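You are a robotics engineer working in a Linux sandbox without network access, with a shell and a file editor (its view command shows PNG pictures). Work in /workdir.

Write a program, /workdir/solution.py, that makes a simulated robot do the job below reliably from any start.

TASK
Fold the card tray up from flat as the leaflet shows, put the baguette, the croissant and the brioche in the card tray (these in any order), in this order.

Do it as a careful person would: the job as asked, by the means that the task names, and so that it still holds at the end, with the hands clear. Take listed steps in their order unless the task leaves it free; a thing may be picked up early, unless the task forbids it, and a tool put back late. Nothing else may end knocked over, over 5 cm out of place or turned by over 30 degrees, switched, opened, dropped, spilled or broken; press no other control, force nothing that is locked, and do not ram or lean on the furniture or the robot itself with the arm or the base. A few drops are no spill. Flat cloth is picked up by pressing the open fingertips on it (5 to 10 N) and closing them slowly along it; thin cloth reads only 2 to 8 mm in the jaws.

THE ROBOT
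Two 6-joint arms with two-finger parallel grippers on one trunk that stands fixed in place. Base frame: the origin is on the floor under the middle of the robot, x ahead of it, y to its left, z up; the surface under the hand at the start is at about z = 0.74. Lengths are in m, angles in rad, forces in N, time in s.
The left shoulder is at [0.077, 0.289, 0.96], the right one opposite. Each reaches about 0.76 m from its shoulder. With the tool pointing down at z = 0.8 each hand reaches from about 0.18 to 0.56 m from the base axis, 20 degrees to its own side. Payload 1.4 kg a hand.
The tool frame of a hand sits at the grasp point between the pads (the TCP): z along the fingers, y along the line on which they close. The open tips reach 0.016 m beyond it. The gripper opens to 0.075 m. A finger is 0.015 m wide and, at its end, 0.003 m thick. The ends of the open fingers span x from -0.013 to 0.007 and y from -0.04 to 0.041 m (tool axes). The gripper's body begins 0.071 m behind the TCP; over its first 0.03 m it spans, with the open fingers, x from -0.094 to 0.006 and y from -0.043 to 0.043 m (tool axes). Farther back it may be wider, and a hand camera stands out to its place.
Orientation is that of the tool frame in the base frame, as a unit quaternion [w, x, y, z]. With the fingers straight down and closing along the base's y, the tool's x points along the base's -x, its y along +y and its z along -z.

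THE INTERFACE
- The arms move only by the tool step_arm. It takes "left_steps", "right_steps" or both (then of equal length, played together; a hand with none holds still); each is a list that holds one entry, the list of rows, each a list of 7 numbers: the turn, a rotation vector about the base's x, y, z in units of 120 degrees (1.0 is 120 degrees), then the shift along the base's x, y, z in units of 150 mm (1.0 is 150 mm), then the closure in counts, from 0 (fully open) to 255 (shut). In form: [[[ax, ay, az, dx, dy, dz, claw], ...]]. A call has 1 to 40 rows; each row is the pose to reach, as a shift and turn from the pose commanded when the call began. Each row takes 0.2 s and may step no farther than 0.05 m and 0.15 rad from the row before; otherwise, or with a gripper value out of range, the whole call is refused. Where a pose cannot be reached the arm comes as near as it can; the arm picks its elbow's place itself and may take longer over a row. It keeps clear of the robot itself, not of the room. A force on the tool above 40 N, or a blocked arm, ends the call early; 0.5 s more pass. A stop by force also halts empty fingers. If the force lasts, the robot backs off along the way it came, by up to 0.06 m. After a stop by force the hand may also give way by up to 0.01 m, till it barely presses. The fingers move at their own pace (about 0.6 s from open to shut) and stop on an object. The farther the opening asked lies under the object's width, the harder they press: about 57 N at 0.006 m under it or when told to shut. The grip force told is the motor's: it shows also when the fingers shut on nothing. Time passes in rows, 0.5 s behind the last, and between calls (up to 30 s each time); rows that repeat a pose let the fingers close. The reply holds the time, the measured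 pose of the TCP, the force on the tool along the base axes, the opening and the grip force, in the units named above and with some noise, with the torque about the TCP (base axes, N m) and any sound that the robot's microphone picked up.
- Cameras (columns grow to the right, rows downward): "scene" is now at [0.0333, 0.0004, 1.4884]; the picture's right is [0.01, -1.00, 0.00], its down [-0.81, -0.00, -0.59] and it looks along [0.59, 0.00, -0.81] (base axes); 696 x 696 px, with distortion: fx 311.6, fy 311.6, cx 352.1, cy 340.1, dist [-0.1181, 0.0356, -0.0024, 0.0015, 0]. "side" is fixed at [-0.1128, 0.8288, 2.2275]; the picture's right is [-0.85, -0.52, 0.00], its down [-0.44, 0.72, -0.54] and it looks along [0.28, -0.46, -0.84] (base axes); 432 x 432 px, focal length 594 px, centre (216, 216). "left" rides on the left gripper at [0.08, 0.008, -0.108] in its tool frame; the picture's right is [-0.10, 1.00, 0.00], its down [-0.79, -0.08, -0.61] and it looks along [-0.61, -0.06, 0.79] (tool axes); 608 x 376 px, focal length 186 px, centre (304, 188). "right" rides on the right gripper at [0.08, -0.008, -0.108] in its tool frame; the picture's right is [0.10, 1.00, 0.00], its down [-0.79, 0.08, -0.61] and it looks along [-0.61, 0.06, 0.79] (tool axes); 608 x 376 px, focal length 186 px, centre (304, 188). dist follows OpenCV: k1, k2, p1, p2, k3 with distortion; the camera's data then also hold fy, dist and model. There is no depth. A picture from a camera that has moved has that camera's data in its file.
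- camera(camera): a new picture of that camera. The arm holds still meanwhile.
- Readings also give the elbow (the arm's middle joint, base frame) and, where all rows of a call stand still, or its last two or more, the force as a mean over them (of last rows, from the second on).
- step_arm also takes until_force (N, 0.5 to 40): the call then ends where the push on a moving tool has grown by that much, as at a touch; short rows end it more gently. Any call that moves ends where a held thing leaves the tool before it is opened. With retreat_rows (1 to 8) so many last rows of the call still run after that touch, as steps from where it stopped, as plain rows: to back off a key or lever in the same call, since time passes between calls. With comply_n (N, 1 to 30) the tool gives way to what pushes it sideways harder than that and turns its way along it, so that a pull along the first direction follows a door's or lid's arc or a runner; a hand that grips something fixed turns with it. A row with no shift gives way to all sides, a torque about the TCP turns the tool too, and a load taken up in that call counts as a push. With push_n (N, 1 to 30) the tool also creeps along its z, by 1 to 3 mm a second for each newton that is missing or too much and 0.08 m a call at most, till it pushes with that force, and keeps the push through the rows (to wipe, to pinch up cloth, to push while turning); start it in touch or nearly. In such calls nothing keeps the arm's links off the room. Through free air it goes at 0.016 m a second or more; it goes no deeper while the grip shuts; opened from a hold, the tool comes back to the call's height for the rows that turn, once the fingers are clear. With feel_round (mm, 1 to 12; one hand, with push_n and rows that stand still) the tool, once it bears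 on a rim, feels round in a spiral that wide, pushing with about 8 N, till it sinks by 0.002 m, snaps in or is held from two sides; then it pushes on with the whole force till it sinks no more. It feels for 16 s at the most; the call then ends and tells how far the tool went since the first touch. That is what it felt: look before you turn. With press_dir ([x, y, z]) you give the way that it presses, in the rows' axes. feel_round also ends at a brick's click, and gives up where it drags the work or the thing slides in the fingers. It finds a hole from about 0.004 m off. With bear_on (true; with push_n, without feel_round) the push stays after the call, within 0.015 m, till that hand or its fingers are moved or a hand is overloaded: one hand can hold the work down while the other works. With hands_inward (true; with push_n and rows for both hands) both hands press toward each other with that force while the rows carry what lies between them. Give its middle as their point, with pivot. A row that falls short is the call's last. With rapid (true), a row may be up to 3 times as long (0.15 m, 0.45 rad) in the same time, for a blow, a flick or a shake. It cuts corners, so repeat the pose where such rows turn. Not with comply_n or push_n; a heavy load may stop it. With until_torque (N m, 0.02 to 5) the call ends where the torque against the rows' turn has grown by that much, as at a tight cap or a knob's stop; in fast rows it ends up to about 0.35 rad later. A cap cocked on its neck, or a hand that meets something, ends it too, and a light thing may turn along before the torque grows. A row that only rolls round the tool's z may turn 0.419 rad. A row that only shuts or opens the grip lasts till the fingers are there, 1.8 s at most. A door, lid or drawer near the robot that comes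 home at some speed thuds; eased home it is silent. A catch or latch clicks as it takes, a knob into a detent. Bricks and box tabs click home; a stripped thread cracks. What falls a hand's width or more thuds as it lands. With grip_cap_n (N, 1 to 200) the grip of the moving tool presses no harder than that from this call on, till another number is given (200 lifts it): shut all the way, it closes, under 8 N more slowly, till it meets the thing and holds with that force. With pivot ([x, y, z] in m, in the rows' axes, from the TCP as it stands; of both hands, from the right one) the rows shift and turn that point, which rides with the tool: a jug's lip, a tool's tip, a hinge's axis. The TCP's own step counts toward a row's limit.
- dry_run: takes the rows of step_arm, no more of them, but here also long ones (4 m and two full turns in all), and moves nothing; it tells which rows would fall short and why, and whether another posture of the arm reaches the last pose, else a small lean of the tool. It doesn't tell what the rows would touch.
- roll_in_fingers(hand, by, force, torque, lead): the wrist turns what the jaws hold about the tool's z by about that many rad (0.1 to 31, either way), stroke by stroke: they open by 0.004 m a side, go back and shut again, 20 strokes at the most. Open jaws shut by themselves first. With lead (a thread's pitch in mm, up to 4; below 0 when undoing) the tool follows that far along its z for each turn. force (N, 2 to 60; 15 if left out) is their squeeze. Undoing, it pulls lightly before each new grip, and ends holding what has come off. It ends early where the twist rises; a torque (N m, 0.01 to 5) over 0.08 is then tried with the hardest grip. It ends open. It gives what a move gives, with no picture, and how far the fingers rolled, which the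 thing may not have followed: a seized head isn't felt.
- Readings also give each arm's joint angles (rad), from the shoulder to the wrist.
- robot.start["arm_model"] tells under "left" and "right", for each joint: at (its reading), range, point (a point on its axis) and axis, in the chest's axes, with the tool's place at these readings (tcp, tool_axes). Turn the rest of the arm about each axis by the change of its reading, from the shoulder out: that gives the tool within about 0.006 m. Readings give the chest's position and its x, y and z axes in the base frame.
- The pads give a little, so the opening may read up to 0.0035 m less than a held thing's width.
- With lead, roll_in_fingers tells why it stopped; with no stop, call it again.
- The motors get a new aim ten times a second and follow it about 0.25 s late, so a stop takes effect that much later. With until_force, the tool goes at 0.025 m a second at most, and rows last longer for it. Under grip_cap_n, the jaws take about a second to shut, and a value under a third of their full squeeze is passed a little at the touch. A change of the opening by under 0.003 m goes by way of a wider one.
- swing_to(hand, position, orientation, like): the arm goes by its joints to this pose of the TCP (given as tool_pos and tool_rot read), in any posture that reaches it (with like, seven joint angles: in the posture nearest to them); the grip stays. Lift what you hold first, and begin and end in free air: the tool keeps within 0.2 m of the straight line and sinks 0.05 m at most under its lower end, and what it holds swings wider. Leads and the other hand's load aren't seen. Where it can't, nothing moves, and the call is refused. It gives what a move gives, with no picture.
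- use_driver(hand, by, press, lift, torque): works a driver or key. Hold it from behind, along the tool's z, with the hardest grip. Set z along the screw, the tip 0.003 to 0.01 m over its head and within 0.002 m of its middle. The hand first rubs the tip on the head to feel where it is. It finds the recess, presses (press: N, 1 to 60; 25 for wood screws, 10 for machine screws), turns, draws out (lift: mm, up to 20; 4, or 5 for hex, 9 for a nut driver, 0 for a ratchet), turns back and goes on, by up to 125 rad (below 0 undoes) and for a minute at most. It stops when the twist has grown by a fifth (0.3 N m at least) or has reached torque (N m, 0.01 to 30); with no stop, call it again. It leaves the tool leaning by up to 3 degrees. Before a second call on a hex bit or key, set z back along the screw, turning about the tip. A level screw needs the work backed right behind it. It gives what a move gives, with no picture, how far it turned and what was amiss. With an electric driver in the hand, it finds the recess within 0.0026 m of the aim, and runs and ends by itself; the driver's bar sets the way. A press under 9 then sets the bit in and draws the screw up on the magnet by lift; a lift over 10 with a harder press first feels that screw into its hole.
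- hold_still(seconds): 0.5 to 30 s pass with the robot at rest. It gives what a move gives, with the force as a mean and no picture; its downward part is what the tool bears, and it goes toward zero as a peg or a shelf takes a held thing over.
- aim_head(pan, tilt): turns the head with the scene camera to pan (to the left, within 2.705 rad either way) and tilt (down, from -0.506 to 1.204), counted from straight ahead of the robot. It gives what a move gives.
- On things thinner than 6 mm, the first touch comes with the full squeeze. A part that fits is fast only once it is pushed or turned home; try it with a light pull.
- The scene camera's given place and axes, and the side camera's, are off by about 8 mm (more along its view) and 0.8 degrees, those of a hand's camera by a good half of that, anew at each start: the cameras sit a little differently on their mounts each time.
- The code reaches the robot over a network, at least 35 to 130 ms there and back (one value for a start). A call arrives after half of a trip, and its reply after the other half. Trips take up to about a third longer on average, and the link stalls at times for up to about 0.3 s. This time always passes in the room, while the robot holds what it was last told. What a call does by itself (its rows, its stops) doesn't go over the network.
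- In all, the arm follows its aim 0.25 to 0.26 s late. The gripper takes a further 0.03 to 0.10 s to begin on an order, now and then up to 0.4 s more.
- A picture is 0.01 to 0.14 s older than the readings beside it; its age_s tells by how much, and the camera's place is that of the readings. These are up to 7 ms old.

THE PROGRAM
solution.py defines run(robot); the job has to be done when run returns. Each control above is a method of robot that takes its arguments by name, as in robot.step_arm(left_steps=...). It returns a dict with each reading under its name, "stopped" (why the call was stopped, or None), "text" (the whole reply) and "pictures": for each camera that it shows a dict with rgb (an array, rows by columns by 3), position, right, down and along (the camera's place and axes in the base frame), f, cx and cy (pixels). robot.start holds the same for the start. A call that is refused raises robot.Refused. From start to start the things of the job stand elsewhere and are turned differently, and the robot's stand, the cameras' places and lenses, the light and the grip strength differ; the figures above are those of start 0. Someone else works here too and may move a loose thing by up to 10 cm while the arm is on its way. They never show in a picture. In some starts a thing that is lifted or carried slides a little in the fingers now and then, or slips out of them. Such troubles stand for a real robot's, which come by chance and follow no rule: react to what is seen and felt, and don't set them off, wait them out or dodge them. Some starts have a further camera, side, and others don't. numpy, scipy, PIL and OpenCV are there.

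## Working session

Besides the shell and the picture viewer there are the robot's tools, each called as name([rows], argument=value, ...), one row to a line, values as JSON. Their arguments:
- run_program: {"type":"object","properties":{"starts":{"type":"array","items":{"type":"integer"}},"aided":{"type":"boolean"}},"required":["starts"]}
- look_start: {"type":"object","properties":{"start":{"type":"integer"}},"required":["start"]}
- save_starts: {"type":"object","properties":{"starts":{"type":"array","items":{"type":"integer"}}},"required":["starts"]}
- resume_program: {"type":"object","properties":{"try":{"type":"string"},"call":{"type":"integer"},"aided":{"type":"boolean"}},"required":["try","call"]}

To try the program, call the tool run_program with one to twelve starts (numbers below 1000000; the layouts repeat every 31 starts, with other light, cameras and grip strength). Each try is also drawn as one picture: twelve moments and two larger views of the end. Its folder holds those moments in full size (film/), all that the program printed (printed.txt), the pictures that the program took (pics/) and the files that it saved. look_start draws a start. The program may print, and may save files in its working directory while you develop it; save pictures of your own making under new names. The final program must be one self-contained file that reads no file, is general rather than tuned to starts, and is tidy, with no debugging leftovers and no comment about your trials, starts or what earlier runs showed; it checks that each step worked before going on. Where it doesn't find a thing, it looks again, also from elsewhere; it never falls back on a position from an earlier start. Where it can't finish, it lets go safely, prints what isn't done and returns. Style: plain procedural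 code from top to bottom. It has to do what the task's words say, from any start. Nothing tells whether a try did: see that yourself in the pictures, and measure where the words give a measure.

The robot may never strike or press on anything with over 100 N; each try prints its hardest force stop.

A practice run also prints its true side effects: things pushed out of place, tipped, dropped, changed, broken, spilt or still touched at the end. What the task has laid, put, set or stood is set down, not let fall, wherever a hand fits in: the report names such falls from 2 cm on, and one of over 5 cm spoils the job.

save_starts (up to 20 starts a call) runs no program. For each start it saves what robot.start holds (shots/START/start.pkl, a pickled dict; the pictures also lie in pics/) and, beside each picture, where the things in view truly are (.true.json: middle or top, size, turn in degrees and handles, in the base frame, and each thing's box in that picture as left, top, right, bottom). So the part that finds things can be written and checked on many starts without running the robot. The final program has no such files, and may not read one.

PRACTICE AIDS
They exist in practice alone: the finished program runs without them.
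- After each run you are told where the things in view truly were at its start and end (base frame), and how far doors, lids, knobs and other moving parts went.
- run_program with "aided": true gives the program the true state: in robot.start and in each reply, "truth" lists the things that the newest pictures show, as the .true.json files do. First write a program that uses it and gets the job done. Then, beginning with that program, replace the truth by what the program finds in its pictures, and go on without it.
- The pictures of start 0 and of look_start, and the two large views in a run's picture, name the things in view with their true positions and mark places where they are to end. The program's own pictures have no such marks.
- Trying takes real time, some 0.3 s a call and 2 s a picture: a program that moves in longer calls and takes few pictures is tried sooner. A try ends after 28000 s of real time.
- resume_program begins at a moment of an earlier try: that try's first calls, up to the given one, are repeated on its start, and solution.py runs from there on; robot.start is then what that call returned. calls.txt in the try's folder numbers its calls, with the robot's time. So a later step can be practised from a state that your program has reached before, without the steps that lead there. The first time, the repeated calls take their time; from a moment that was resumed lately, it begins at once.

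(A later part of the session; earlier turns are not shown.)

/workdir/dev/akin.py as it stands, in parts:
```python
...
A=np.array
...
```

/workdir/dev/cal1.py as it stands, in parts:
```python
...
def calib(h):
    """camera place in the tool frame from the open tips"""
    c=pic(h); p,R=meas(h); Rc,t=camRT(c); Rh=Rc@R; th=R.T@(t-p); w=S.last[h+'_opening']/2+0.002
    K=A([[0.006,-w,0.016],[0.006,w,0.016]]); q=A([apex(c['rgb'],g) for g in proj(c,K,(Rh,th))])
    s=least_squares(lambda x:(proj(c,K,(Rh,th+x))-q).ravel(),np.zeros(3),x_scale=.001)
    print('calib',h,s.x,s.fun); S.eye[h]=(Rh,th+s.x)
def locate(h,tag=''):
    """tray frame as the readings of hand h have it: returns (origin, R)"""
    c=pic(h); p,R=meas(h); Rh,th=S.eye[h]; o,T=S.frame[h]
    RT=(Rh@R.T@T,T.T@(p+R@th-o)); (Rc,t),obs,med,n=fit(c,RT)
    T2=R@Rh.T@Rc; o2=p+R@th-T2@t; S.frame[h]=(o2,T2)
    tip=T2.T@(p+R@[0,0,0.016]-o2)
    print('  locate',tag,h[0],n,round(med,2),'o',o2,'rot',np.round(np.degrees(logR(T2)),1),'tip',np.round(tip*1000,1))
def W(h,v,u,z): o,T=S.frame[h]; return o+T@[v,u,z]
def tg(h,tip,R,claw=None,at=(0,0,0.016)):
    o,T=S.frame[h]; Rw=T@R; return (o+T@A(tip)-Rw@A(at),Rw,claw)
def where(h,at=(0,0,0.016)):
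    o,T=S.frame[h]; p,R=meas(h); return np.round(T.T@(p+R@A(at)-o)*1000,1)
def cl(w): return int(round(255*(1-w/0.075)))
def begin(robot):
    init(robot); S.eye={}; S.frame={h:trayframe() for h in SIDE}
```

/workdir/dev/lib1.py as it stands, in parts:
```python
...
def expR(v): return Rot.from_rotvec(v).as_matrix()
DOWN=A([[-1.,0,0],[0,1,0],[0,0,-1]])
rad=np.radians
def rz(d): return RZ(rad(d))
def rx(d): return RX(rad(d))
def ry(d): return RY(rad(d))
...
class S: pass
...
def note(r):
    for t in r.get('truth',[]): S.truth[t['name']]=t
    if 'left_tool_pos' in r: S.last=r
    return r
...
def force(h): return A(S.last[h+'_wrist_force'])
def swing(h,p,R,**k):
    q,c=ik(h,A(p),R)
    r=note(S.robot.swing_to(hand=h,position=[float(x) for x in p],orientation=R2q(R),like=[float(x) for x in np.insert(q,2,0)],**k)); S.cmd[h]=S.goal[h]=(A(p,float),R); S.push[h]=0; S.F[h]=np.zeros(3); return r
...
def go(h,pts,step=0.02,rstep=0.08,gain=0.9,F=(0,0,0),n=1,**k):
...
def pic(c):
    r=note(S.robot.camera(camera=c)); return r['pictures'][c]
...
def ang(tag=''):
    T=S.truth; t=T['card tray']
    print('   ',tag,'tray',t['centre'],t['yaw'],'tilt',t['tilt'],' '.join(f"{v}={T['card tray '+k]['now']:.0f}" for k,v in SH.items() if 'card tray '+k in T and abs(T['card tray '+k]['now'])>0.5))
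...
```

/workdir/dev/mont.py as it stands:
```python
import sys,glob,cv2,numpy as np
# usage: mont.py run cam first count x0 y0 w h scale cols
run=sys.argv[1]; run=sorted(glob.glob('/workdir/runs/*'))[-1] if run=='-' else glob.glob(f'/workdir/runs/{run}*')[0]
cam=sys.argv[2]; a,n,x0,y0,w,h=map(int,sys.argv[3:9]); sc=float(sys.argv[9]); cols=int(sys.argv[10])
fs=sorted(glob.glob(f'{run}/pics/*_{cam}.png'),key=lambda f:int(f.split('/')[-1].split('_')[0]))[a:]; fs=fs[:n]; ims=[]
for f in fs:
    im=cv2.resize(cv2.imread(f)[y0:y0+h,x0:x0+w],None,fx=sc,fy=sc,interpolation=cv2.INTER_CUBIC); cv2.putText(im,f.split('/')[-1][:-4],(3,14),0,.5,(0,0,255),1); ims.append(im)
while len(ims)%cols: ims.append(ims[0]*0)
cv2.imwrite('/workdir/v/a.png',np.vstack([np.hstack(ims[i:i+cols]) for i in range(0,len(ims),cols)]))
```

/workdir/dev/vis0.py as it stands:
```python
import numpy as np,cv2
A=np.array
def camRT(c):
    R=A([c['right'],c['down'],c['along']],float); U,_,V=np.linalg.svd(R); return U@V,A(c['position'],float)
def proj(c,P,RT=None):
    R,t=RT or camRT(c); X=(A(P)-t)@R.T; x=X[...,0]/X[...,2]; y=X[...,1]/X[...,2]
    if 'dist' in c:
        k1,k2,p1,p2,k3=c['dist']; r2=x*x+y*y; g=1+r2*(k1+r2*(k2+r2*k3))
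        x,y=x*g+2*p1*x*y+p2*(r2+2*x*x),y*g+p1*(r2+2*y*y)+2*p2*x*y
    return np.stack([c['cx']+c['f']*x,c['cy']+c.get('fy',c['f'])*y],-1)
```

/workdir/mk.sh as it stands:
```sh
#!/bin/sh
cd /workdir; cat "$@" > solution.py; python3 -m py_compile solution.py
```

View /workdir/v/a.png

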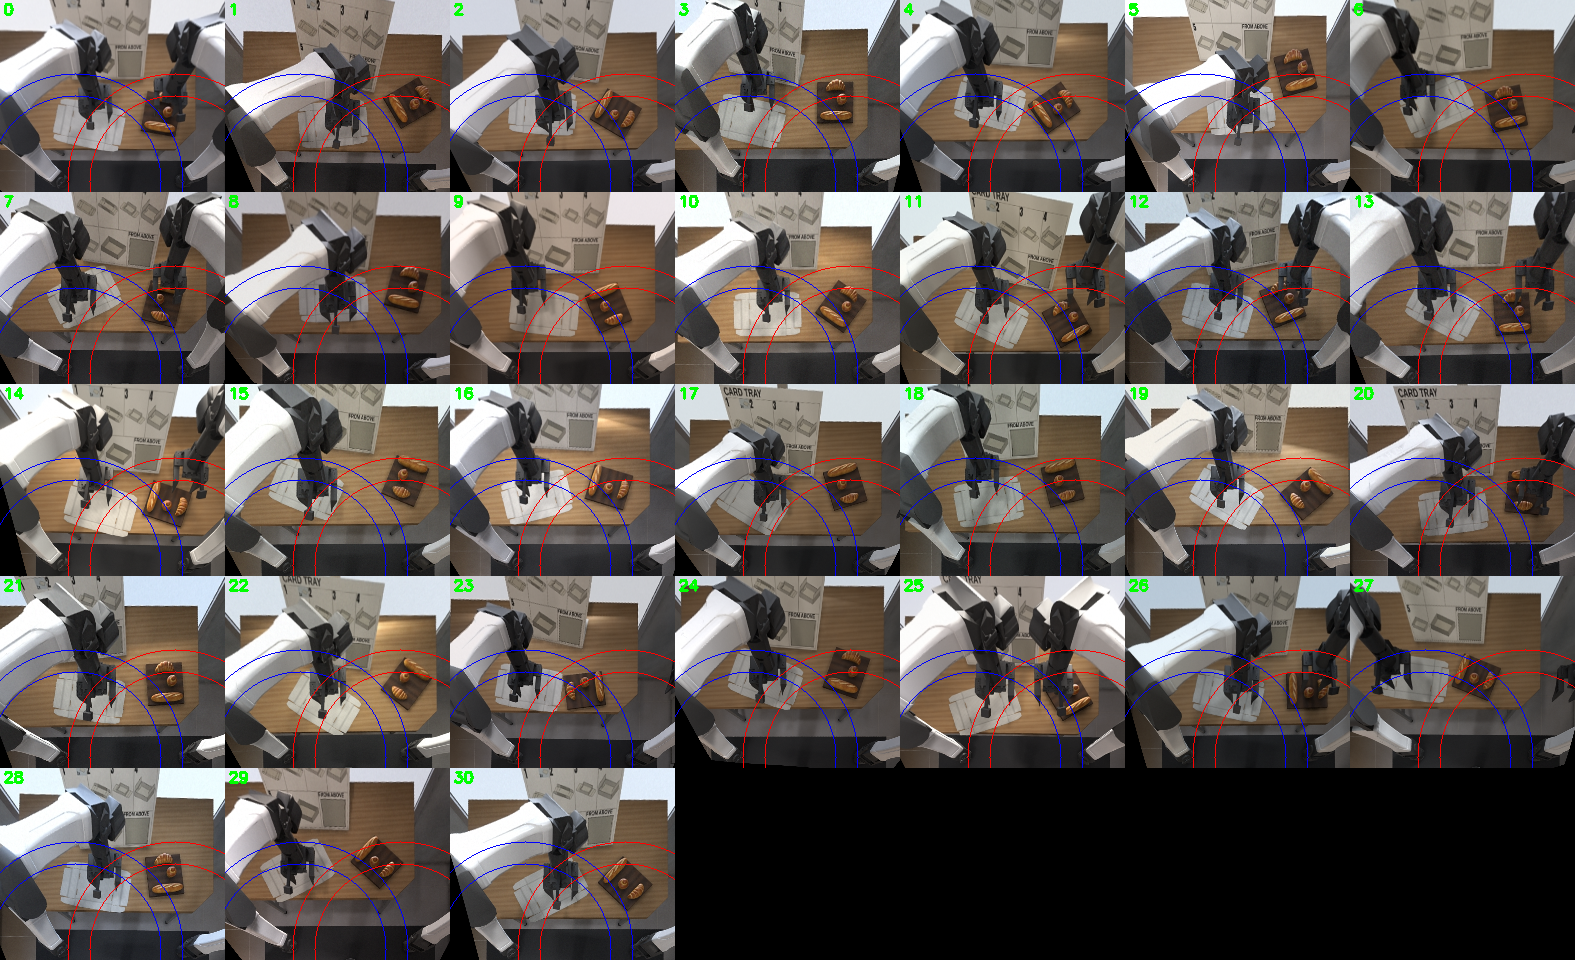

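```bash
cd /workdir; tail -2 runs/015_start1/calls.txt; cat > dev/e10.py <<'EOF'
def now(n): return S.truth['card tray '+n]['now']
def run(robot):
    begin(robot); h='left'; pic('scene'); w=0.074; at=(0.001,w/2,0.016); R=rx(-30)@DOWN
    def st(tag): print(' ',tag,where(h,at),force(h),S.truth['card tray']['centre'][:2],S.truth['card tray']['tilt'],now('left outer wall'),now('left wall top'),now('left inner wall'))
    o,T=S.frame[h]; S.frame[h]=(o+T@[0,-0.001,0],T)
    swing(h,*tg(h,[0,0.22,0.06],R,None,at)[:2]); go(h,[tg(h,[0,0.215,0.012],R,cl(w),at)]); go(h,[tg(h,[0,0.19,0.008],R,cl(w),at)],step=0.005); st('under')
    P=lambda a,r=0.033: tg(h,[0,0.159+r*np.cos(rad(a)),r*np.sin(rad(a))],R,None,at)
    cur=15
    def arc(a):
        nonlocal cur
        go(h,[P(x) for x in np.linspace(cur,a,int(abs(a-cur)/10)+2)[1:]]); cur=a
    for a,back,hold in [(60,20,0),(90,25,0),(90,25,10),(110,35,0),(130,45,0),(150,55,0),(165,60,0)]:
        arc(a); st(f'to {a}')
        if hold: note(robot.hold_still(seconds=hold)); st('held')
        arc((a+back)/2+5); st('  half'); arc(back); st('  back')
    pic('scene'); pic(h)
EOF
./mk.sh dev/akin.py dev/lib1.py dev/vis0.py dev/vis1.py dev/cal1.py dev/e10.py
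```

```text
86 82.2 s step_arm
87 92.8 s hold_still
```

resume_program(try="015_start1", call=87, aided=true)

```text
start 1: the program ran to its end; ended at 144 s after 28 calls; force stops 0; side effects: card tray is still touched; picture: runs/016_start1/film.png
truly, at the start (base frame, m): card tray middle [0.413, 0.098, 0.741], turned -84.0 degrees; baguette middle [0.496, -0.276, 0.77], turned -59.0 degrees; card tray inside top [0.417, 0.098, 0.742], turned -84.0 degrees; croissant middle [0.587, -0.426, 0.771], turned -59.0 degrees; brioche middle [0.515, -0.365, 0.78], turned -59.0 degrees; card tray front wall middle [0.303, 0.086, 0.741], turned to 0.0 degrees (shut 90.0, open 0.0); card tray right front ear middle [0.32, -0.061, 0.741], turned to 0.0 degrees (shut 90.0, open 0.0); card tray right outer wall middle [0.427, -0.035, 0.741], turned to 0.0 degrees (shut 90.0, open 0.0); card tray right wall top middle [0.43, -0.059, 0.741], turned to 0.0 degrees (shut 90.0, open 0.0); card tray right inner wall middle [0.432, -0.083, 0.741], turned to 0.0 degrees (shut 90.0, open 0.0); card tray left front ear middle [0.289, 0.233, 0.741], turned to 0.0 degrees (shut 90.0, open 0.0); card tray left outer wall middle [0.4, 0.23, 0.741], turned to 0.0 degrees (shut 90.0, open 0.0); card tray left wall top middle [0.397, 0.254, 0.741], turned to 0.0 degrees (shut 90.0, open 0.0); card tray back wall middle [0.523, 0.109, 0.741], turned to 0.0 degrees (shut 90.0, open 0.0); card tray right back ear middle [0.537, -0.038, 0.741], turned to 0.0 degrees (shut 90.0, open 0.0); card tray left inner wall middle [0.394, 0.278, 0.741], turned to 0.0 degrees (shut 90.0, open 0.0)
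truly, at the end (base frame, m): card tray middle [0.413, 0.097, 0.741], turned -84.0 degrees; baguette middle [0.496, -0.276, 0.77], turned -59.0 degrees; card tray inside top [0.417, 0.097, 0.742], turned -84.0 degrees; croissant middle [0.587, -0.426, 0.771], turned -59.0 degrees; brioche middle [0.515, -0.365, 0.78], turned -59.0 degrees; card tray left inner wall middle [0.397, 0.258, 0.764], turned to 74.8 degrees (shut 90.0, open 0.0); card tray left wall top middle [0.397, 0.253, 0.742], turned to 7.6 degrees (shut 90.0, open 0.0); card tray left outer wall middle [0.4, 0.229, 0.741], turned to 0.7 degrees (shut 90.0, open 0.0); card tray right outer wall middle [0.427, -0.036, 0.741], turned to 0.1 degrees (shut 90.0, open 0.0); card tray right wall top middle [0.43, -0.06, 0.741], turned to -0.0 degrees (shut 90.0, open 0.0); card tray right inner wall middle [0.432, -0.084, 0.741], turned to -0.0 degrees (shut 90.0, open 0.0); card tray left front ear middle [0.29, 0.233, 0.741], turned to -0.0 degrees (shut 90.0, open 0.0); card tray left back ear middle [0.507, 0.255, 0.741], turned to -0.0 degrees (shut 90.0, open 0.0); card tray front wall middle [0.303, 0.085, 0.741], turned to 0.0 degrees (shut 90.0, open 0.0); card tray right front ear middle [0.32, -0.062, 0.741], turned to 0.1 degrees (shut 90.0, open 0.0); card tray back wall middle [0.523, 0.108, 0.741], turned to 0.0 degrees (shut 90.0, open 0.0)
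truly, parts that move: card tray front wall turns from 90 (shut) to 0 (open) degrees: 0 at the start, 0 to 0.1 on the way, 0 at the end; card tray right front ear turns from 90 (shut) to 0 (open) degrees: 0 at the start, 0 to 0.1 on the way, 0.1 at the end; card tray right outer wall turns from 90 (shut) to 0 (open) degrees: 0 at the start, 0 to 0.1 on the way, 0.1 at the end; card tray right wall top turns from 90 (shut) to 0 (open) degrees: 0 at the start, 0 to 0 on the way, -0 at the end; card tray right inner wall turns from 90 (shut) to 0 (open) degrees: 0 at the start, 0 to 0 on the way, -0 at the end; card tray left front ear turns from 90 (shut) to 0 (open) degrees: 0 at the start, 0 to 0 on the way, -0 at the end; card tray left outer wall turns from 90 (shut) to 0 (open) degrees: 0 at the start, -0.1 to 8.9 on the way, 0.7 at the end; card tray left wall top turns from 90 (shut) to 0 (open) degrees: 0 at the start, 0 to 18.7 on the way, 7.6 at the end
  under [ -3.2 189.1   5.7] [ 2.7  1.2 -1.7] [0.413, 0.097] 0 -0.0 5.1 30.6
  to 60 [ -2.2 178.8  26.4] [ 0.9  2.  -3.3] [0.413, 0.097] 0 3.8 9.5 39.2
    half [ -1.2 182.4  23.4] [ 0.  -1.   1.8] [0.413, 0.097] 0 3.5 9.3 37.3
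    back [ -0.3 189.2  11.4] [ 0.  -1.3  1.6] [0.413, 0.097] 0 1.1 7.5 31.1
  to 90 [ -1.2 167.4  29. ] [ 5.2  4.5 -0.6] [0.413, 0.097] 0 4.8 13.0 51.6
    half [ -1.3 176.4  28.8] [-5.7 -1.9  1.1] [0.413, 0.097] 0 6.6 10.6 40.7
    back [ -2.1 189.3  13.4] [-0.8 -1.1  1.3] [0.413, 0.097] 0 1.0 7.5 31.1
  to 90 [ -1.6 168.   27.7] [ 4.4  3.4 -1.9] [0.413, 0.097] 0 4.4 12.9 51.1
  held [ -1.7 167.6  28. ] [ 3.5  2.5 -1.8] [0.413, 0.097] 0 4.6 12.9 51.1
    half [ -2.1 175.8  28.8] [-5.4 -0.8  0.8] [0.413, 0.097] 0 6.7 10.7 41.2
    back [ -0.3 189.   13.4] [ 0.3 -0.4  2.2] [0.413, 0.097] 0 1.1 7.5 31.1
  to 110 [ -1.  160.1  27.1] [0.8 5.1 2.6] [0.413, 0.097] 0 2.6 16.6 66.1
    half [ -1.1 170.5  29.7] [-3.6 -2.3  0.3] [0.413, 0.097] 0 8.9 11.8 44.6
    back [ -1.  187.   19.2] [ 0.2 -1.   1.1] [0.413, 0.097] 0 1.4 7.9 33.7
  to 130 [ -2.5 149.   24.6] [-0.1  2.9  4.4] [0.413, 0.097] 0 1.6 17.7 93.4
    half [ -2.  162.5  29.1] [ 0.  -0.6 -3.3] [0.413, 0.097] 0 4.5 12.2 68.8
    back [ -0.1 182.6  22.7] [-0.2 -0.6  2.9] [0.413, 0.097] 0 1.1 7.5 45.8
  to 150 [ -3.  138.2  16.3] [0.8 2.8 4.5] [0.413, 0.097] 0 0.2 16.2 127.2
    half [ -2.2 153.2  26.9] [ 0.2 -1.  -3.4] [0.413, 0.097] 0 1.8 11.4 94.2
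    back [  3.1 178.   28.1] [-5.  -1.5  1.6] [0.413, 0.097] 0 1.1 7.5 64.4
  to 165 [ -3.6 132.8  10.6] [-0.6  2.5  3.8] [0.413, 0.097] 0 -0.0 14.4 145.8
    half [ -2.4 147.9  25.5] [ 0.5 -0.2 -3.9] [0.413, 0.097] 0 0.2 10.9 107.6
    back [ -1.2 174.8  28.3] [-4.6 -1.9  0.6] [0.413, 0.097] 0 0.7 7.6 74.8
```

```bash
cd /workdir; cat > dev/e11.py <<'EOF'
def now(n): return S.truth['card tray '+n]['now']
def lift(): return 1.6*now('left outer wall')+0.83*now('left wall top')+0.75*now('left inner wall')
def run(robot):
    begin(robot); h='left'
    swing('right',[0.25,-0.4,0.95],DOWN)
    swing(h,*tg(h,[-0.03,0,0.12],DOWN)[:2]); go(h,[(None,None,0)]*2); calib(h); locate(h)
    go(h,[tg(h,[0,0.2,0.1],DOWN)])
    r='right'; swing(r,*tg(r,[0,-0.07,0.08],DOWN)[:2]); go(r,[tg(r,[0,-0.07,0.01],DOWN,255)]); go(r,[tg(r,[0,-0.07,0.0],DOWN,255)],F=(0,0,-20),step=0.005)
    w=0.05; at=(0.001,w/2,0.016); E=0.2026
    o,T=S.frame[h]; S.frame[h]=(A([0.4165,0.097,0.739]),rz(7.8))
    for th,pitch,push in [(8,0,5),(8,0,8),(8,0,12),(20,0,5),(20,0,8),(20,0,12),(30,0,5),(30,0,8),(30,0,12),(45,0,8),(45,0,12),(60,0,8),(15,15,8),(15,-15,8),(30,15,8),(30,-15,8)]:
        R=ry(pitch)@rx(-th)@DOWN; zz=0.002*np.sin(rad(th))-0.001
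        go(h,[tg(h,[0,E+0.015,0.03],R,cl(w),at),tg(h,[0,E+0.008,0.008],R,None,at)])
        go(h,[tg(h,[0,E+0.006,zz],R,None,at)],n=3,F=(0,0,-2.5))
        go(h,[tg(h,[0,E,zz],R,None,at)],n=5,F=(0,-push,-2.5)); p0=where(h,at); pic(h); out=[]
        for z in (0,0.002,0.004,0.006,0.009):
            go(h,[tg(h,[0,E,zz+z],R,None,at)],n=2,F=(0,-push,0.3)); d=where(h,at)-p0; out.append(f'({d[0]:.0f},{d[1]:.0f},{d[2]:.1f})>{lift():.1f}')
            if d[1]<-6: break
        pic(h); print(th,pitch,push,p0,*out)
        go(h,[tg(h,[0,E+0.01,0.015],R,None,at)],n=3)
    pic('scene'); ang('end')
EOF
./mk.sh dev/akin.py dev/lib1.py dev/vis0.py dev/vis1.py dev/cal1.py dev/e11.py
```

```text
(no output)
```

run_program(starts=[1], aided=true)

```text
start 1: the program ran to its end; ended at 180 s after 181 calls; force stops 0; side effects: card tray is still touched; picture: runs/017_start1/film.png
truly, at the start (base frame, m): card tray middle [0.413, 0.098, 0.741], turned -84.0 degrees; baguette middle [0.496, -0.276, 0.77], turned -59.0 degrees; card tray inside top [0.417, 0.098, 0.742], turned -84.0 degrees; croissant middle [0.587, -0.426, 0.771], turned -59.0 degrees; brioche middle [0.515, -0.365, 0.78], turned -59.0 degrees; card tray front wall middle [0.303, 0.086, 0.741], turned to 0.0 degrees (shut 90.0, open 0.0); card tray right front ear middle [0.32, -0.061, 0.741], turned to 0.0 degrees (shut 90.0, open 0.0); card tray right outer wall middle [0.427, -0.035, 0.741], turned to 0.0 degrees (shut 90.0, open 0.0); card tray right wall top middle [0.43, -0.059, 0.741], turned to 0.0 degrees (shut 90.0, open 0.0); card tray right inner wall middle [0.432, -0.083, 0.741], turned to 0.0 degrees (shut 90.0, open 0.0); card tray left front ear middle [0.289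, 0.233, 0.741], turned to 0.0 degrees (shut 90.0, open 0.0); card tray left outer wall middle [0.4, 0.23, 0.741], turned to 0.0 degrees (shut 90.0, open 0.0); card tray left wall top middle [0.397, 0.254, 0.741], turned to 0.0 degrees (shut 90.0, open 0.0); card tray back wall middle [0.523, 0.109, 0.741], turned to 0.0 degrees (shut 90.0, open 0.0); card tray right back ear middle [0.537, -0.038, 0.741], turned to 0.0 degrees (shut 90.0, open 0.0); card tray left inner wall middle [0.394, 0.278, 0.741], turned to 0.0 degrees (shut 90.0, open 0.0)
truly, at the end (base frame, m): card tray middle [0.414, 0.096, 0.741], turned -84.0 degrees; baguette middle [0.496, -0.276, 0.77], turned -59.0 degrees; card tray inside top [0.418, 0.096, 0.742], turned -84.0 degrees; croissant middle [0.587, -0.426, 0.771], turned -59.0 degrees; brioche middle [0.515, -0.365, 0.78], turned -59.0 degrees; card tray left inner wall middle [0.395, 0.276, 0.743], turned to 1.4 degrees (shut 90.0, open 0.0); card tray left wall top middle [0.397, 0.252, 0.741], turned to 1.3 degrees (shut 90.0, open 0.0); card tray right outer wall middle [0.428, -0.036, 0.741], turned to 0.0 degrees (shut 90.0, open 0.0); card tray left outer wall middle [0.4, 0.228, 0.741], turned to 0.4 degrees (shut 90.0, open 0.0); card tray right wall top middle [0.43, -0.061, 0.741], turned to -0.0 degrees (shut 90.0, open 0.0); card tray right inner wall middle [0.433, -0.085, 0.741], turned to -0.0 degrees (shut 90.0, open 0.0); card tray left front ear middle [0.29, 0.232, 0.741], turned to 0.0 degrees (shut 90.0, open 0.0); card tray front wall middle [0.304, 0.084, 0.741], turned to 0.0 degrees (shut 90.0, open 0.0); card tray right front ear middle [0.321, -0.063, 0.741], turned to 0.0 degrees (shut 90.0, open 0.0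); card tray left back ear middle [0.507, 0.254, 0.741], turned to 0.0 degrees (shut 90.0, open 0.0); card tray back wall middle [0.524, 0.107, 0.741], turned to 0.0 degrees (shut 90.0, open 0.0)
truly, parts that move: card tray front wall turns from 90 (shut) to 0 (open) degrees: 0 at the start, 0 to 0 on the way, 0 at the end; card tray right front ear turns from 90 (shut) to 0 (open) degrees: 0 at the start, 0 to 0 on the way, 0 at the end; card tray right outer wall turns from 90 (shut) to 0 (open) degrees: 0 at the start, 0 to 0.1 on the way, 0 at the end; card tray right wall top turns from 90 (shut) to 0 (open) degrees: 0 at the start, 0 to 0 on the way, -0 at the end; card tray right inner wall turns from 90 (shut) to 0 (open) degrees: 0 at the start, 0 to 0 on the way, -0 at the end; card tray left front ear turns from 90 (shut) to 0 (open) degrees: 0 at the start, 0 to 0 on the way, 0 at the end; card tray left outer wall turns from 90 (shut) to 0 (open) degrees: 0 at the start, 0 to 7.3 on the way, 0.4 at the end; card tray left wall top turns from 90 (shut) to 0 (open) degrees: 0 at the start, 0 to 5.1 on the way, 1.3 at the end
calib left [-0.0021  0.0003  0.001 ] [-0.0439 -0.5055  0.0425  0.489 ]
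  locate  l 143 0.06 o [0.4104 0.0982 0.7404] rot [0.3 1.1 7.8] tip [-29.1   1.  121.3]
8 0 5 [  2.2 199.6   0.6] (-1,0,0.4)>0.0 (-1,1,1.9)>0.0 (-1,-11,4.3)>0.0
8 0 8 [ -0.8 199.    0.8] (-0,0,0.1)>0.0 (0,0,1.4)>0.8 (0,0,2.2)>1.4 (0,0,4.1)>3.5 (0,0,7.2)>6.4
8 0 12 [ -2.1 196.7   1. ] (-0,0,0.0)>3.2 (0,1,0.8)>3.2 (0,1,1.0)>3.3 (1,1,2.9)>5.3 (1,0,6.1)>8.4
20 0 5 [  0.3 199.1   1.8] (-0,0,-0.2)>2.3 (-0,0,0.4)>2.3 (-0,0,0.8)>2.5 (-0,0,2.7)>4.4 (-0,0,4.4)>6.1
20 0 8 [ -1.  197.9   2.1] (0,0,-0.3)>2.3 (0,0,1.0)>2.9 (-0,0,1.6)>3.6 (-0,0,2.1)>3.9 (-0,0,5.2)>7.3
20 0 12 [ -2.  196.8   2.3] (-0,0,-0.2)>2.1 (0,0,0.3)>2.1 (0,0,0.9)>2.5 (-0,0,2.4)>4.1 (-0,0,5.1)>6.6
30 0 5 [ -2.  197.5   2.7] (-1,0,-0.1)>4.5 (-0,0,1.7)>5.7 (-0,0,1.9)>5.7 (-0,0,2.6)>6.4 (-0,0,5.0)>8.9
30 0 8 [ -2.2 197.2   2.9] (-1,0,-0.3)>3.9 (-1,0,1.0)>4.4 (-0,0,1.7)>5.3 (-0,-0,3.2)>6.8 (-1,-0,5.9)>9.5
30 0 12 [ -1.1 195.6   3. ] (-1,0,0.0)>4.1 (-1,0,1.1)>4.8 (-0,0,1.3)>4.8 (-0,-0,4.0)>7.7 (-1,-1,7.9)>12.7
45 0 8 [ -0.6 197.9   4.3] (-1,0,0.0)>1.7 (-1,0,0.3)>1.5 (-0,0,0.6)>2.0 (-0,0,1.5)>2.6 (-0,0,3.0)>4.1
45 0 12 [ -1.3 193.8   4.7] (0,0,-0.3)>5.4 (-1,-7,5.2)>17.4
60 0 8 [ -0.3 197.9   5.8] (0,0,-0.2)>1.8 (0,0,0.5)>1.8 (0,0,0.4)>1.8 (0,0,0.5)>1.8 (-0,-0,1.7)>2.9
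15 15 8 [  3.5 197.2   4.4] (-1,1,0.4)>2.8 (-1,1,1.2)>2.8 (-1,1,1.3)>2.8 (-1,1,1.5)>2.8 (-1,1,2.5)>3.4
15 -15 8 [ -2.4 197.7   0.8] (0,0,0.0)>2.9 (0,0,0.9)>2.9 (1,0,2.6)>4.7 (0,0,4.0)>6.1 (1,-0,7.3)>9.5
30 15 8 [  1.6 197.2   6.1] (-0,0,0.1)>2.5 (-1,0,0.6)>2.3 (-1,0,0.8)>2.3 (-1,0,2.5)>1.8 (-6,0,1.7)>1.8
30 -15 8 [ -4.9 197.7   2.2] (3,0,-0.1)>2.0 (3,0,0.4)>2.0 (3,-0,1.2)>2.9 (3,0,2.6)>4.4 (3,0,5.8)>7.4
    end tray [0.414, 0.096, 0.741] -84.0 tilt 0 Lt=1 Li=1
```

```bash
cd /workdir; python3 dev/mont.py 017 left 3 12 305 140 60 60 5.3 4
```

```text
(no output)
```

View /workdir/v/a.png

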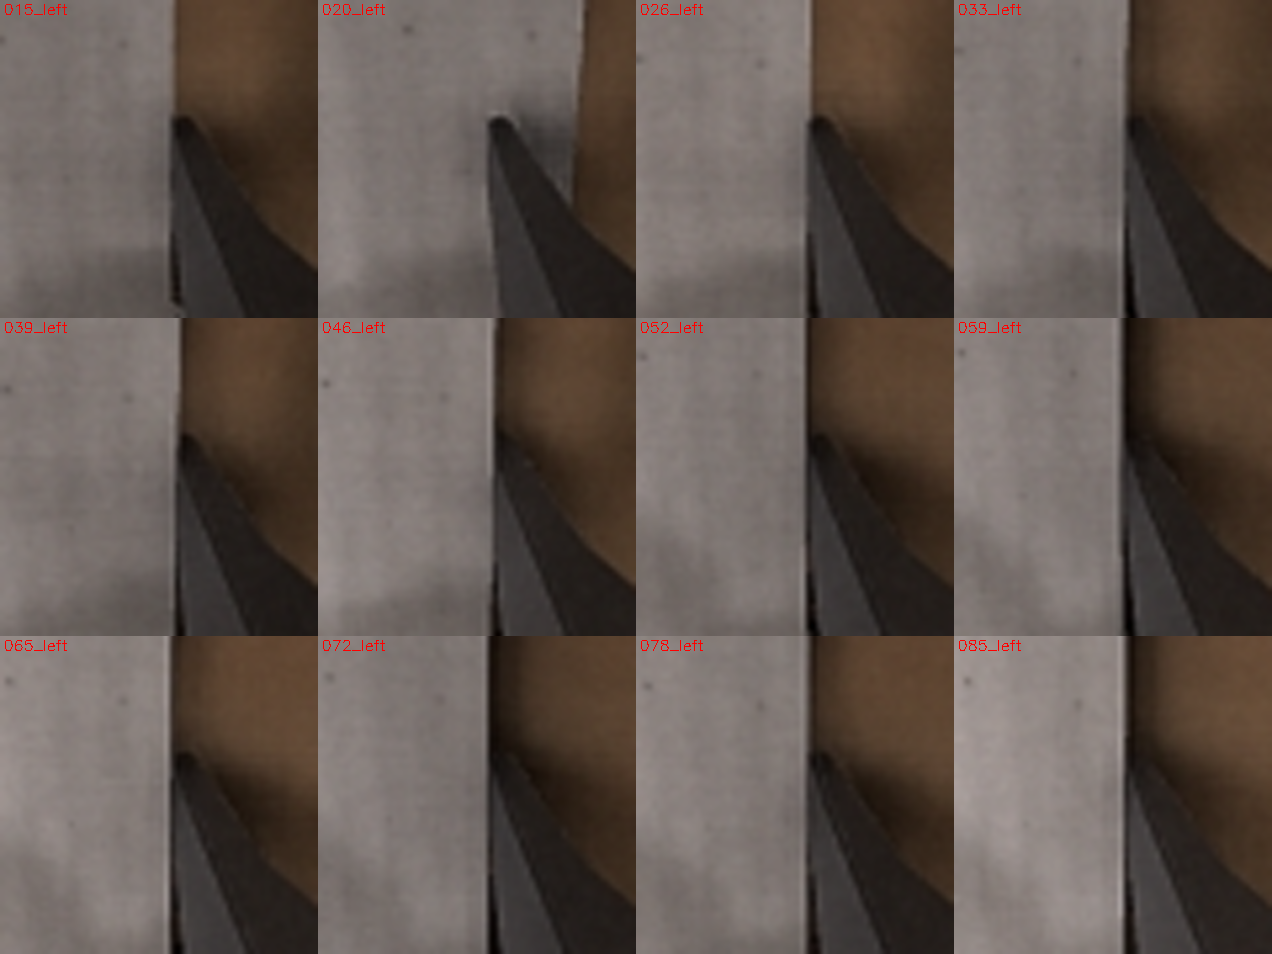

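```bash
cd /workdir; sed -i "s/    print('  locate',tag/    if tag is not None: print('  locate',tag/" dev/cal1.py; cat > dev/e11.py <<'EOF'
def now(n): return S.truth['card tray '+n]['now']
def lift(): return 1.6*now('left outer wall')+0.83*now('left wall top')+0.75*now('left inner wall')
def run(robot):
    begin(robot); h='left'
    swing('right',[0.25,-0.4,0.95],DOWN)
    swing(h,*tg(h,[-0.03,0,0.12],DOWN)[:2]); go(h,[(None,None,0)]*2); calib(h); locate(h)
    go(h,[tg(h,[0,0.2,0.1],DOWN)])
    r='right'; swing(r,*tg(r,[0,-0.07,0.08],DOWN)[:2]); go(r,[tg(r,[0,-0.07,0.01],DOWN,255)]); go(r,[tg(r,[0,-0.07,0.0],DOWN,255)],F=(0,0,-20),step=0.005)
    w=0.05; at=(0.001,w/2,0.016); E=0.2026
    for th,pitch,yaw in [(6,0,0),(20,0,0),(35,0,0),(6,8,0),(6,-8,0),(6,8,10),(6,-8,10),(6,8,-10),(6,-8,-10),(20,-8,10),(20,8,-10)]:
        R=rz(yaw)@ry(pitch)@rx(-th)@DOWN; zz=0.002*np.sin(rad(th))-0.001
        go(h,[tg(h,[0,E+0.015,0.03],R,cl(w),at)]); locate(h,None); out=[]
        for push in (5,8,8,12):
            go(h,[tg(h,[0,E+0.015,0.015],R,cl(w),at),tg(h,[0,E+0.008,0.008],R,None,at)])
            go(h,[tg(h,[0,E+0.006,zz],R,None,at)],n=3,F=(0,0,-2.5))
            go(h,[tg(h,[0,E,zz],R,None,at)],n=5,F=(0,-push,-2.5)); p0=where(h,at); l0=lift()
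            go(h,[tg(h,[0,E,zz],R,None,at)],n=3,F=(0,-push,0.3))
            go(h,[tg(h,[0,E,zz+0.007],R,None,at)],n=7,F=(0,-push,0.3)); d=where(h,at)-p0; out.append(f'[{l0:.1f} dz{d[2]:.1f}>{lift():.1f}]')
            go(h,[tg(h,[0,E+0.01,0.015],R,None,at)],n=3)
            if lift()>0.2:
                go(h,[tg(h,[0,E-0.01,0.02],R,None,at),tg(h,[0,E-0.01,0.005],R,None,at)]); go(h,[tg(h,[0,E-0.01,0.0],R,None,at)],n=2,F=(0,0,-3)); go(h,[tg(h,[0,E-0.01,0.015],R,None,at)],n=2)
        print(th,pitch,yaw,*out)
    pic('scene'); ang('end')
EOF
./mk.sh dev/akin.py dev/lib1.py dev/vis0.py dev/vis1.py dev/cal1.py dev/e11.py
```

```text
(no output)
```

run_program(starts=[1,20], aided=true)

```text
start 1: the program ran to its end; ended at 468 s after 365 calls; force stops 0; side effects: card tray is still touched; picture: runs/018_start1/film.png
truly, at the start (base frame, m): card tray middle [0.413, 0.098, 0.741], turned -84.0 degrees; baguette middle [0.496, -0.276, 0.77], turned -59.0 degrees; card tray inside top [0.417, 0.098, 0.742], turned -84.0 degrees; croissant middle [0.587, -0.426, 0.771], turned -59.0 degrees; brioche middle [0.515, -0.365, 0.78], turned -59.0 degrees; card tray front wall middle [0.303, 0.086, 0.741], turned to 0.0 degrees (shut 90.0, open 0.0); card tray right front ear middle [0.32, -0.061, 0.741], turned to 0.0 degrees (shut 90.0, open 0.0); card tray right outer wall middle [0.427, -0.035, 0.741], turned to 0.0 degrees (shut 90.0, open 0.0); card tray right wall top middle [0.43, -0.059, 0.741], turned to 0.0 degrees (shut 90.0, open 0.0); card tray right inner wall middle [0.432, -0.083, 0.741], turned to 0.0 degrees (shut 90.0, open 0.0); card tray left front ear middle [0.289, 0.233, 0.741], turned to 0.0 degrees (shut 90.0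, open 0.0); card tray left outer wall middle [0.4, 0.23, 0.741], turned to 0.0 degrees (shut 90.0, open 0.0); card tray left wall top middle [0.397, 0.254, 0.741], turned to 0.0 degrees (shut 90.0, open 0.0); card tray back wall middle [0.523, 0.109, 0.741], turned to 0.0 degrees (shut 90.0, open 0.0); card tray right back ear middle [0.537, -0.038, 0.741], turned to 0.0 degrees (shut 90.0, open 0.0); card tray left inner wall middle [0.394, 0.278, 0.741], turned to 0.0 degrees (shut 90.0, open 0.0)
truly, at the end (base frame, m): card tray middle [0.414, 0.095, 0.741], turned -84.0 degrees; baguette middle [0.496, -0.276, 0.77], turned -59.0 degrees; card tray inside top [0.418, 0.095, 0.742], turned -84.0 degrees; croissant middle [0.587, -0.426, 0.771], turned -59.0 degrees; brioche middle [0.515, -0.365, 0.78], turned -59.0 degrees; card tray left inner wall middle [0.395, 0.275, 0.741], turned to -0.0 degrees (shut 90.0, open 0.0); card tray left wall top middle [0.398, 0.251, 0.741], turned to 0.0 degrees (shut 90.0, open 0.0); card tray left outer wall middle [0.4, 0.227, 0.741], turned to 0.0 degrees (shut 90.0, open 0.0); card tray right outer wall middle [0.427, -0.038, 0.741], turned to 0.1 degrees (shut 90.0, open 0.0); card tray right wall top middle [0.43, -0.062, 0.741], turned to -0.0 degrees (shut 90.0, open 0.0); card tray right inner wall middle [0.432, -0.086, 0.741], turned to -0.0 degrees (shut 90.0, open 0.0); card tray left back ear middle [0.507, 0.253, 0.741], turned to -0.0 degrees (shut 90.0, open 0.0); card tray left front ear middle [0.29, 0.231, 0.741], turned to -0.0 degrees (shut 90.0, open 0.0); card tray front wall middle [0.304, 0.083, 0.741], turned to 0.0 degrees (shut 90.0, open 0.0); card tray right front ear middle [0.32, -0.064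, 0.741], turned to 0.0 degrees (shut 90.0, open 0.0); card tray back wall middle [0.524, 0.106, 0.741], turned to 0.0 degrees (shut 90.0, open 0.0)
truly, parts that move: card tray front wall turns from 90 (shut) to 0 (open) degrees: 0 at the start, 0 to 0.1 on the way, 0 at the end; card tray right front ear turns from 90 (shut) to 0 (open) degrees: 0 at the start, 0 to 0.1 on the way, 0 at the end; card tray right outer wall turns from 90 (shut) to 0 (open) degrees: 0 at the start, 0 to 0.2 on the way, 0.1 at the end; card tray right wall top turns from 90 (shut) to 0 (open) degrees: 0 at the start, 0 to 0 on the way, -0 at the end; card tray right inner wall turns from 90 (shut) to 0 (open) degrees: 0 at the start, 0 to 0 on the way, -0 at the end; card tray left front ear turns from 90 (shut) to 0 (open) degrees: 0 at the start, 0 to 0 on the way, -0 at the end; card tray left outer wall turns from 90 (shut) to 0 (open) degrees: 0 at the start, 0 to 2.3 on the way, 0 at the end; card tray left wall top turns from 90 (shut) to 0 (open) degrees: 0 at the start, -0.1 to 1.3 on the way, 0 at the end
calib left [-0.0019  0.0006  0.0009] [-0.052  -0.6132  0.0502  0.5924]
  locate  l 141 0.05 o [0.4101 0.0984 0.7404] rot [0.3 1.1 7.9] tip [-27.7  -0.5 121.6]
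6 0 0 [0.0 dz4.0>3.2] [0.0 dz3.7>2.4] [0.0 dz4.2>3.4] [0.0 dz3.5>2.9]
20 0 0 [0.0 dz7.2>0.0] [0.0 dz7.1>0.0] [0.0 dz9.0>0.2] [0.0 dz5.5>0.0]
35 0 0 [0.0 dz6.2>0.0] [0.0 dz4.9>3.6] [0.2 dz9.0>0.0] [-0.1 dz2.1>1.1]
6 8 0 [0.0 dz3.2>0.0] [0.0 dz2.5>1.7] [0.0 dz1.7>0.6] [0.0 dz4.0>2.3]
6 -8 0 [0.0 dz3.3>2.5] [0.0 dz5.2>4.6] [0.0 dz5.8>5.3] [0.0 dz4.7>4.5]
6 8 10 [0.0 dz4.4>0.0] [0.0 dz6.9>0.0] [0.0 dz6.4>0.0] [0.0 dz8.4>0.0]
6 -8 10 [0.0 dz5.2>4.6] [0.0 dz3.4>2.7] [0.0 dz3.1>2.6] [0.0 dz6.0>1.0]
6 8 -10 [0.0 dz1.7>0.8] [-0.1 dz2.5>1.4] [0.0 dz2.0>0.8] [-0.1 dz6.0>0.0]
6 -8 -10 [0.0 dz4.8>0.0] [0.0 dz6.7>0.0] [0.0 dz6.3>0.0] [0.0 dz8.2>0.0]
20 -8 10 [0.0 dz6.9>0.0] [0.0 dz9.0>0.3] [0.0 dz7.0>0.0] [0.0 dz10.7>0.9]
20 8 -10 [0.0 dz5.4>0.0] [0.0 dz5.3>0.0] [0.0 dz7.1>0.0] [0.0 dz3.4>1.7]
    end tray [0.414, 0.095, 0.741] -84.0 tilt 0

start 20: the program ran to its end; ended at 479 s after 368 calls; force stops 0; side effects: card tray is still touched; picture: runs/018_start20/film.png
truly, at the start (base frame, m): card tray middle [0.389, 0.123, 0.741], turned -83.0 degrees; baguette middle [0.581, -0.311, 0.77], turned 173.0 degrees; card tray inside top [0.393, 0.123, 0.742], turned -83.0 degrees; croissant middle [0.407, -0.291, 0.771], turned 173.0 degrees; brioche middle [0.499, -0.271, 0.78], turned 173.0 degrees; card tray front wall middle [0.279, 0.109, 0.741], turned to 0.0 degrees (shut 90.0, open 0.0); card tray right front ear middle [0.3, -0.038, 0.741], turned to 0.0 degrees (shut 90.0, open 0.0); wooden bread board middle [0.494, -0.301, 0.746], turned 173.0 degrees; card tray right outer wall middle [0.406, -0.009, 0.741], turned to 0.0 degrees (shut 90.0, open 0.0); card tray right wall top middle [0.409, -0.033, 0.741], turned to 0.0 degrees (shut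 90.0, open 0.0); card tray right inner wall middle [0.412, -0.057, 0.741], turned to 0.0 degrees (shut 90.0, open 0.0); card tray left front ear middle [0.262, 0.256, 0.741], turned to 0.0 degrees (shut 90.0, open 0.0); card tray left outer wall middle [0.372, 0.255, 0.741], turned to 0.0 degrees (shut 90.0, open 0.0); card tray left wall top middle [0.369, 0.279, 0.741], turned to 0.0 degrees (shut 90.0, open 0.0); card tray back wall middle [0.499, 0.137, 0.741], turned to 0.0 degrees (shut 90.0, open 0.0); card tray right back ear middle [0.516, -0.01, 0.741], turned to 0.0 degrees (shut 90.0, open 0.0)
truly, at the end (base frame, m): card tray middle [0.389, 0.121, 0.741], turned -83.0 degrees; baguette middle [0.581, -0.311, 0.77], turned 173.0 degrees; card tray inside top [0.393, 0.121, 0.742], turned -83.0 degrees; croissant middle [0.407, -0.291, 0.771], turned 173.0 degrees; brioche middle [0.499, -0.271, 0.78], turned 173.0 degrees; card tray left inner wall middle [0.367, 0.301, 0.741], turned to -0.0 degrees (shut 90.0, open 0.0); card tray left wall top middle [0.37, 0.277, 0.741], turned to -0.0 degrees (shut 90.0, open 0.0); card tray right outer wall middle [0.405, -0.011, 0.741], turned to 0.0 degrees (shut 90.0, open 0.0); card tray left outer wall middle [0.373, 0.253, 0.741], turned to 0.0 degrees (shut 90.0, open 0.0); card tray right wall top middle [0.407, -0.035, 0.741], turned to -0.0 degrees (shut 90.0, open 0.0); card tray right inner wall middle [0.41, -0.059, 0.741], turned to -0.0 degrees (shut 90.0, open 0.0); card tray left back ear middle [0.479, 0.281, 0.741], turned to -0.0 degrees (shut 90.0, open 0.0); card tray left front ear middle [0.263, 0.255, 0.741], turned to -0.0 degrees (shut 90.0, open 0.0); card tray front wall middle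 [0.279, 0.108, 0.741], turned to 0.0 degrees (shut 90.0, open 0.0); card tray right front ear middle [0.298, -0.039, 0.741], turned to 0.0 degrees (shut 90.0, open 0.0); card tray back wall middle [0.498, 0.134, 0.741], turned to 0.0 degrees (shut 90.0, open 0.0)
truly, parts that move: card tray front wall turns from 90 (shut) to 0 (open) degrees: 0 at the start, 0 to 0 on the way, 0 at the end; card tray right front ear turns from 90 (shut) to 0 (open) degrees: 0 at the start, 0 to 0 on the way, 0 at the end; card tray right outer wall turns from 90 (shut) to 0 (open) degrees: 0 at the start, 0 to 0 on the way, 0 at the end; card tray right wall top turns from 90 (shut) to 0 (open) degrees: 0 at the start, 0 to 0 on the way, -0 at the end; card tray right inner wall turns from 90 (shut) to 0 (open) degrees: 0 at the start, 0 to 0 on the way, -0 at the end; card tray left front ear turns from 90 (shut) to 0 (open) degrees: 0 at the start, 0 to 0 on the way, -0 at the end; card tray left outer wall turns from 90 (shut) to 0 (open) degrees: 0 at the start, 0 to 2.5 on the way, 0 at the end; card tray left wall top turns from 90 (shut) to 0 (open) degrees: 0 at the start, -0.1 to 3.7 on the way, -0 at the end
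calib left [ 0.001   0.0004 -0.004 ] [-0.0104 -0.1207  0.01    0.1169]
  locate  l 148 0.07 o [0.3889 0.1242 0.7411] rot [ 0.9 -0.1 10.1] tip [-29.1   1.4 120.4]
6 0 0 [0.0 dz5.5>4.3] [0.0 dz6.9>6.0] [0.0 dz6.1>5.0] [0.0 dz7.3>6.5]
20 0 0 [0.0 dz7.0>0.0] [0.0 dz11.6>0.0] [0.0 dz10.9>-0.1] [-0.1 dz8.4>6.9]
35 0 0 [0.0 dz8.1>0.0] [0.0 dz12.3>0.0] [0.0 dz5.7>4.2] [0.0 dz5.1>4.2]
6 8 0 [0.0 dz5.2>-0.1] [-0.1 dz7.8>0.8] [0.0 dz4.7>2.2] [0.0 dz5.5>3.3]
6 -8 0 [0.0 dz8.3>0.6] [0.0 dz9.4>2.2] [0.0 dz8.0>2.7] [0.0 dz6.8>5.8]
6 8 10 [0.0 dz5.8>0.0] [0.0 dz7.8>0.0] [0.0 dz6.3>0.0] [0.0 dz8.0>0.0]
6 -8 10 [0.0 dz6.0>1.1] [0.0 dz8.3>1.1] [0.0 dz8.1>1.0] [0.0 dz9.7>0.6]
6 8 -10 [0.0 dz5.4>1.3] [0.0 dz3.0>1.3] [-0.1 dz4.0>1.7] [0.0 dz3.1>1.8]
6 -8 -10 [0.0 dz6.1>0.0] [0.0 dz7.7>0.0] [0.0 dz8.6>0.0] [0.0 dz8.7>0.0]
20 -8 10 [0.0 dz8.3>0.0] [0.0 dz9.7>0.6] [0.0 dz10.0>0.0] [0.0 dz13.3>1.7]
20 8 -10 [0.0 dz7.6>0.0] [0.0 dz8.4>0.0] [0.0 dz8.2>0.0] [0.0 dz10.9>0.0]
    end tray [0.389, 0.121, 0.741] -83.0 tilt 0
```

```bash
cd /workdir; cat > dev/e12.py <<'EOF'
def now(n): return S.truth['card tray '+n]['now']
def run(robot):
    begin(robot); h='left'
    swing('right',[0.25,-0.4,0.95],DOWN)
    swing(h,*tg(h,[-0.03,0,0.12],DOWN)[:2]); go(h,[(None,None,0)]*2); calib(h); locate(h)
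    n=A([-1.,0,0]); side=A([0,0.03,0]); R0=rz(-90)@DOWN; k=np.cross([0,0,1],n); s=np.sign(R0[:,1]@n); H,L=0.0885,0.0442
    def pose(th,w,d=0,dz=0,claw=True):
        z=max(0,0.0015+w*np.sin(rad(-th)))
        return tg(h,side+n*(H+np.sqrt(L*L-z*z)+d)+[0,0,z-0.001+dz],expR(k*rad(th))@R0,cl(w) if claw is True else claw,(0.001,s*w/2,0.016))
    for P,cap,mode in [(12,200,'ramp'),(12,10,'ramp'),(20,10,'ramp'),(20,200,'ramp'),(12,200,'step'),(20,10,'step'),(20,10,'shut')]:
        out=[]
        for rep_ in range(3):
            w=0.072
            go(h,[pose(4,w,0.004,0.03)],grip_cap_n=200); locate(h,None)
            go(h,[pose(4,w,0.004,0.006)]); go(h,[pose(4,w,0.004)],n=3,F=(0,0,-2))
            go(h,[pose(4,w,-0.002)],n=4,F=-2*n+[0,0,-2])
            if mode=='shut':
                go(h,[pose(1.3,w,-0.002)],n=6,F=(0,0,-P))
                go(h,[pose(1.3,w,-0.002,0,255)],n=6,F=(0,0,-P),grip_cap_n=cap); w=S.last[h+'_opening']
                go(h,[pose(t,w,-0.002,0,255) for t in np.linspace(1,-9,15)],F=(0,0,-P))
            else:
                go(h,[pose(4,w,-0.002)],n=4,F=(0,0,-P),grip_cap_n=cap)
                ths=np.r_[np.linspace(4,-2,15),np.linspace(-2.5,-9,9)]; ws=w-np.arange(1,25)*0.0009
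                cs=[cl(x) for x in ws] if mode=='ramp' else [cl(ws[i//4*4+3]) for i in range(24)]
                go(h,[pose(t,x,-0.002,0,c) for t,x,c in zip(ths,ws,cs)],F=(0,0,-P))
            w=S.last[h+'_opening']; out.append(f"[{now('front wall'):.1f} w{w*1000:.0f} g{S.last[h+'_gripper_force']:.0f} {where(h,(0,s*w/2,.016))[[0,2]]}]"); pic(h)
            go(h,[pose(0,0.072,0,0.004)],n=3); go(h,[pose(0,0.072,0,0.025)])
            if now('front wall')>0.2:
                go(h,[pose(4,0.072,-0.012,0.02),pose(4,0.072,-0.012,0.006)]); go(h,[pose(4,0.072,-0.012,0.001)],n=2,F=(0,0,-4)); go(h,[pose(4,0.072,-0.012,0.02)],n=2)
        print(P,cap,mode,*out)
    pic('scene'); ang('end')
EOF
./mk.sh dev/akin.py dev/lib1.py dev/vis0.py dev/vis1.py dev/cal1.py dev/e12.py
```

```text
(no output)
```

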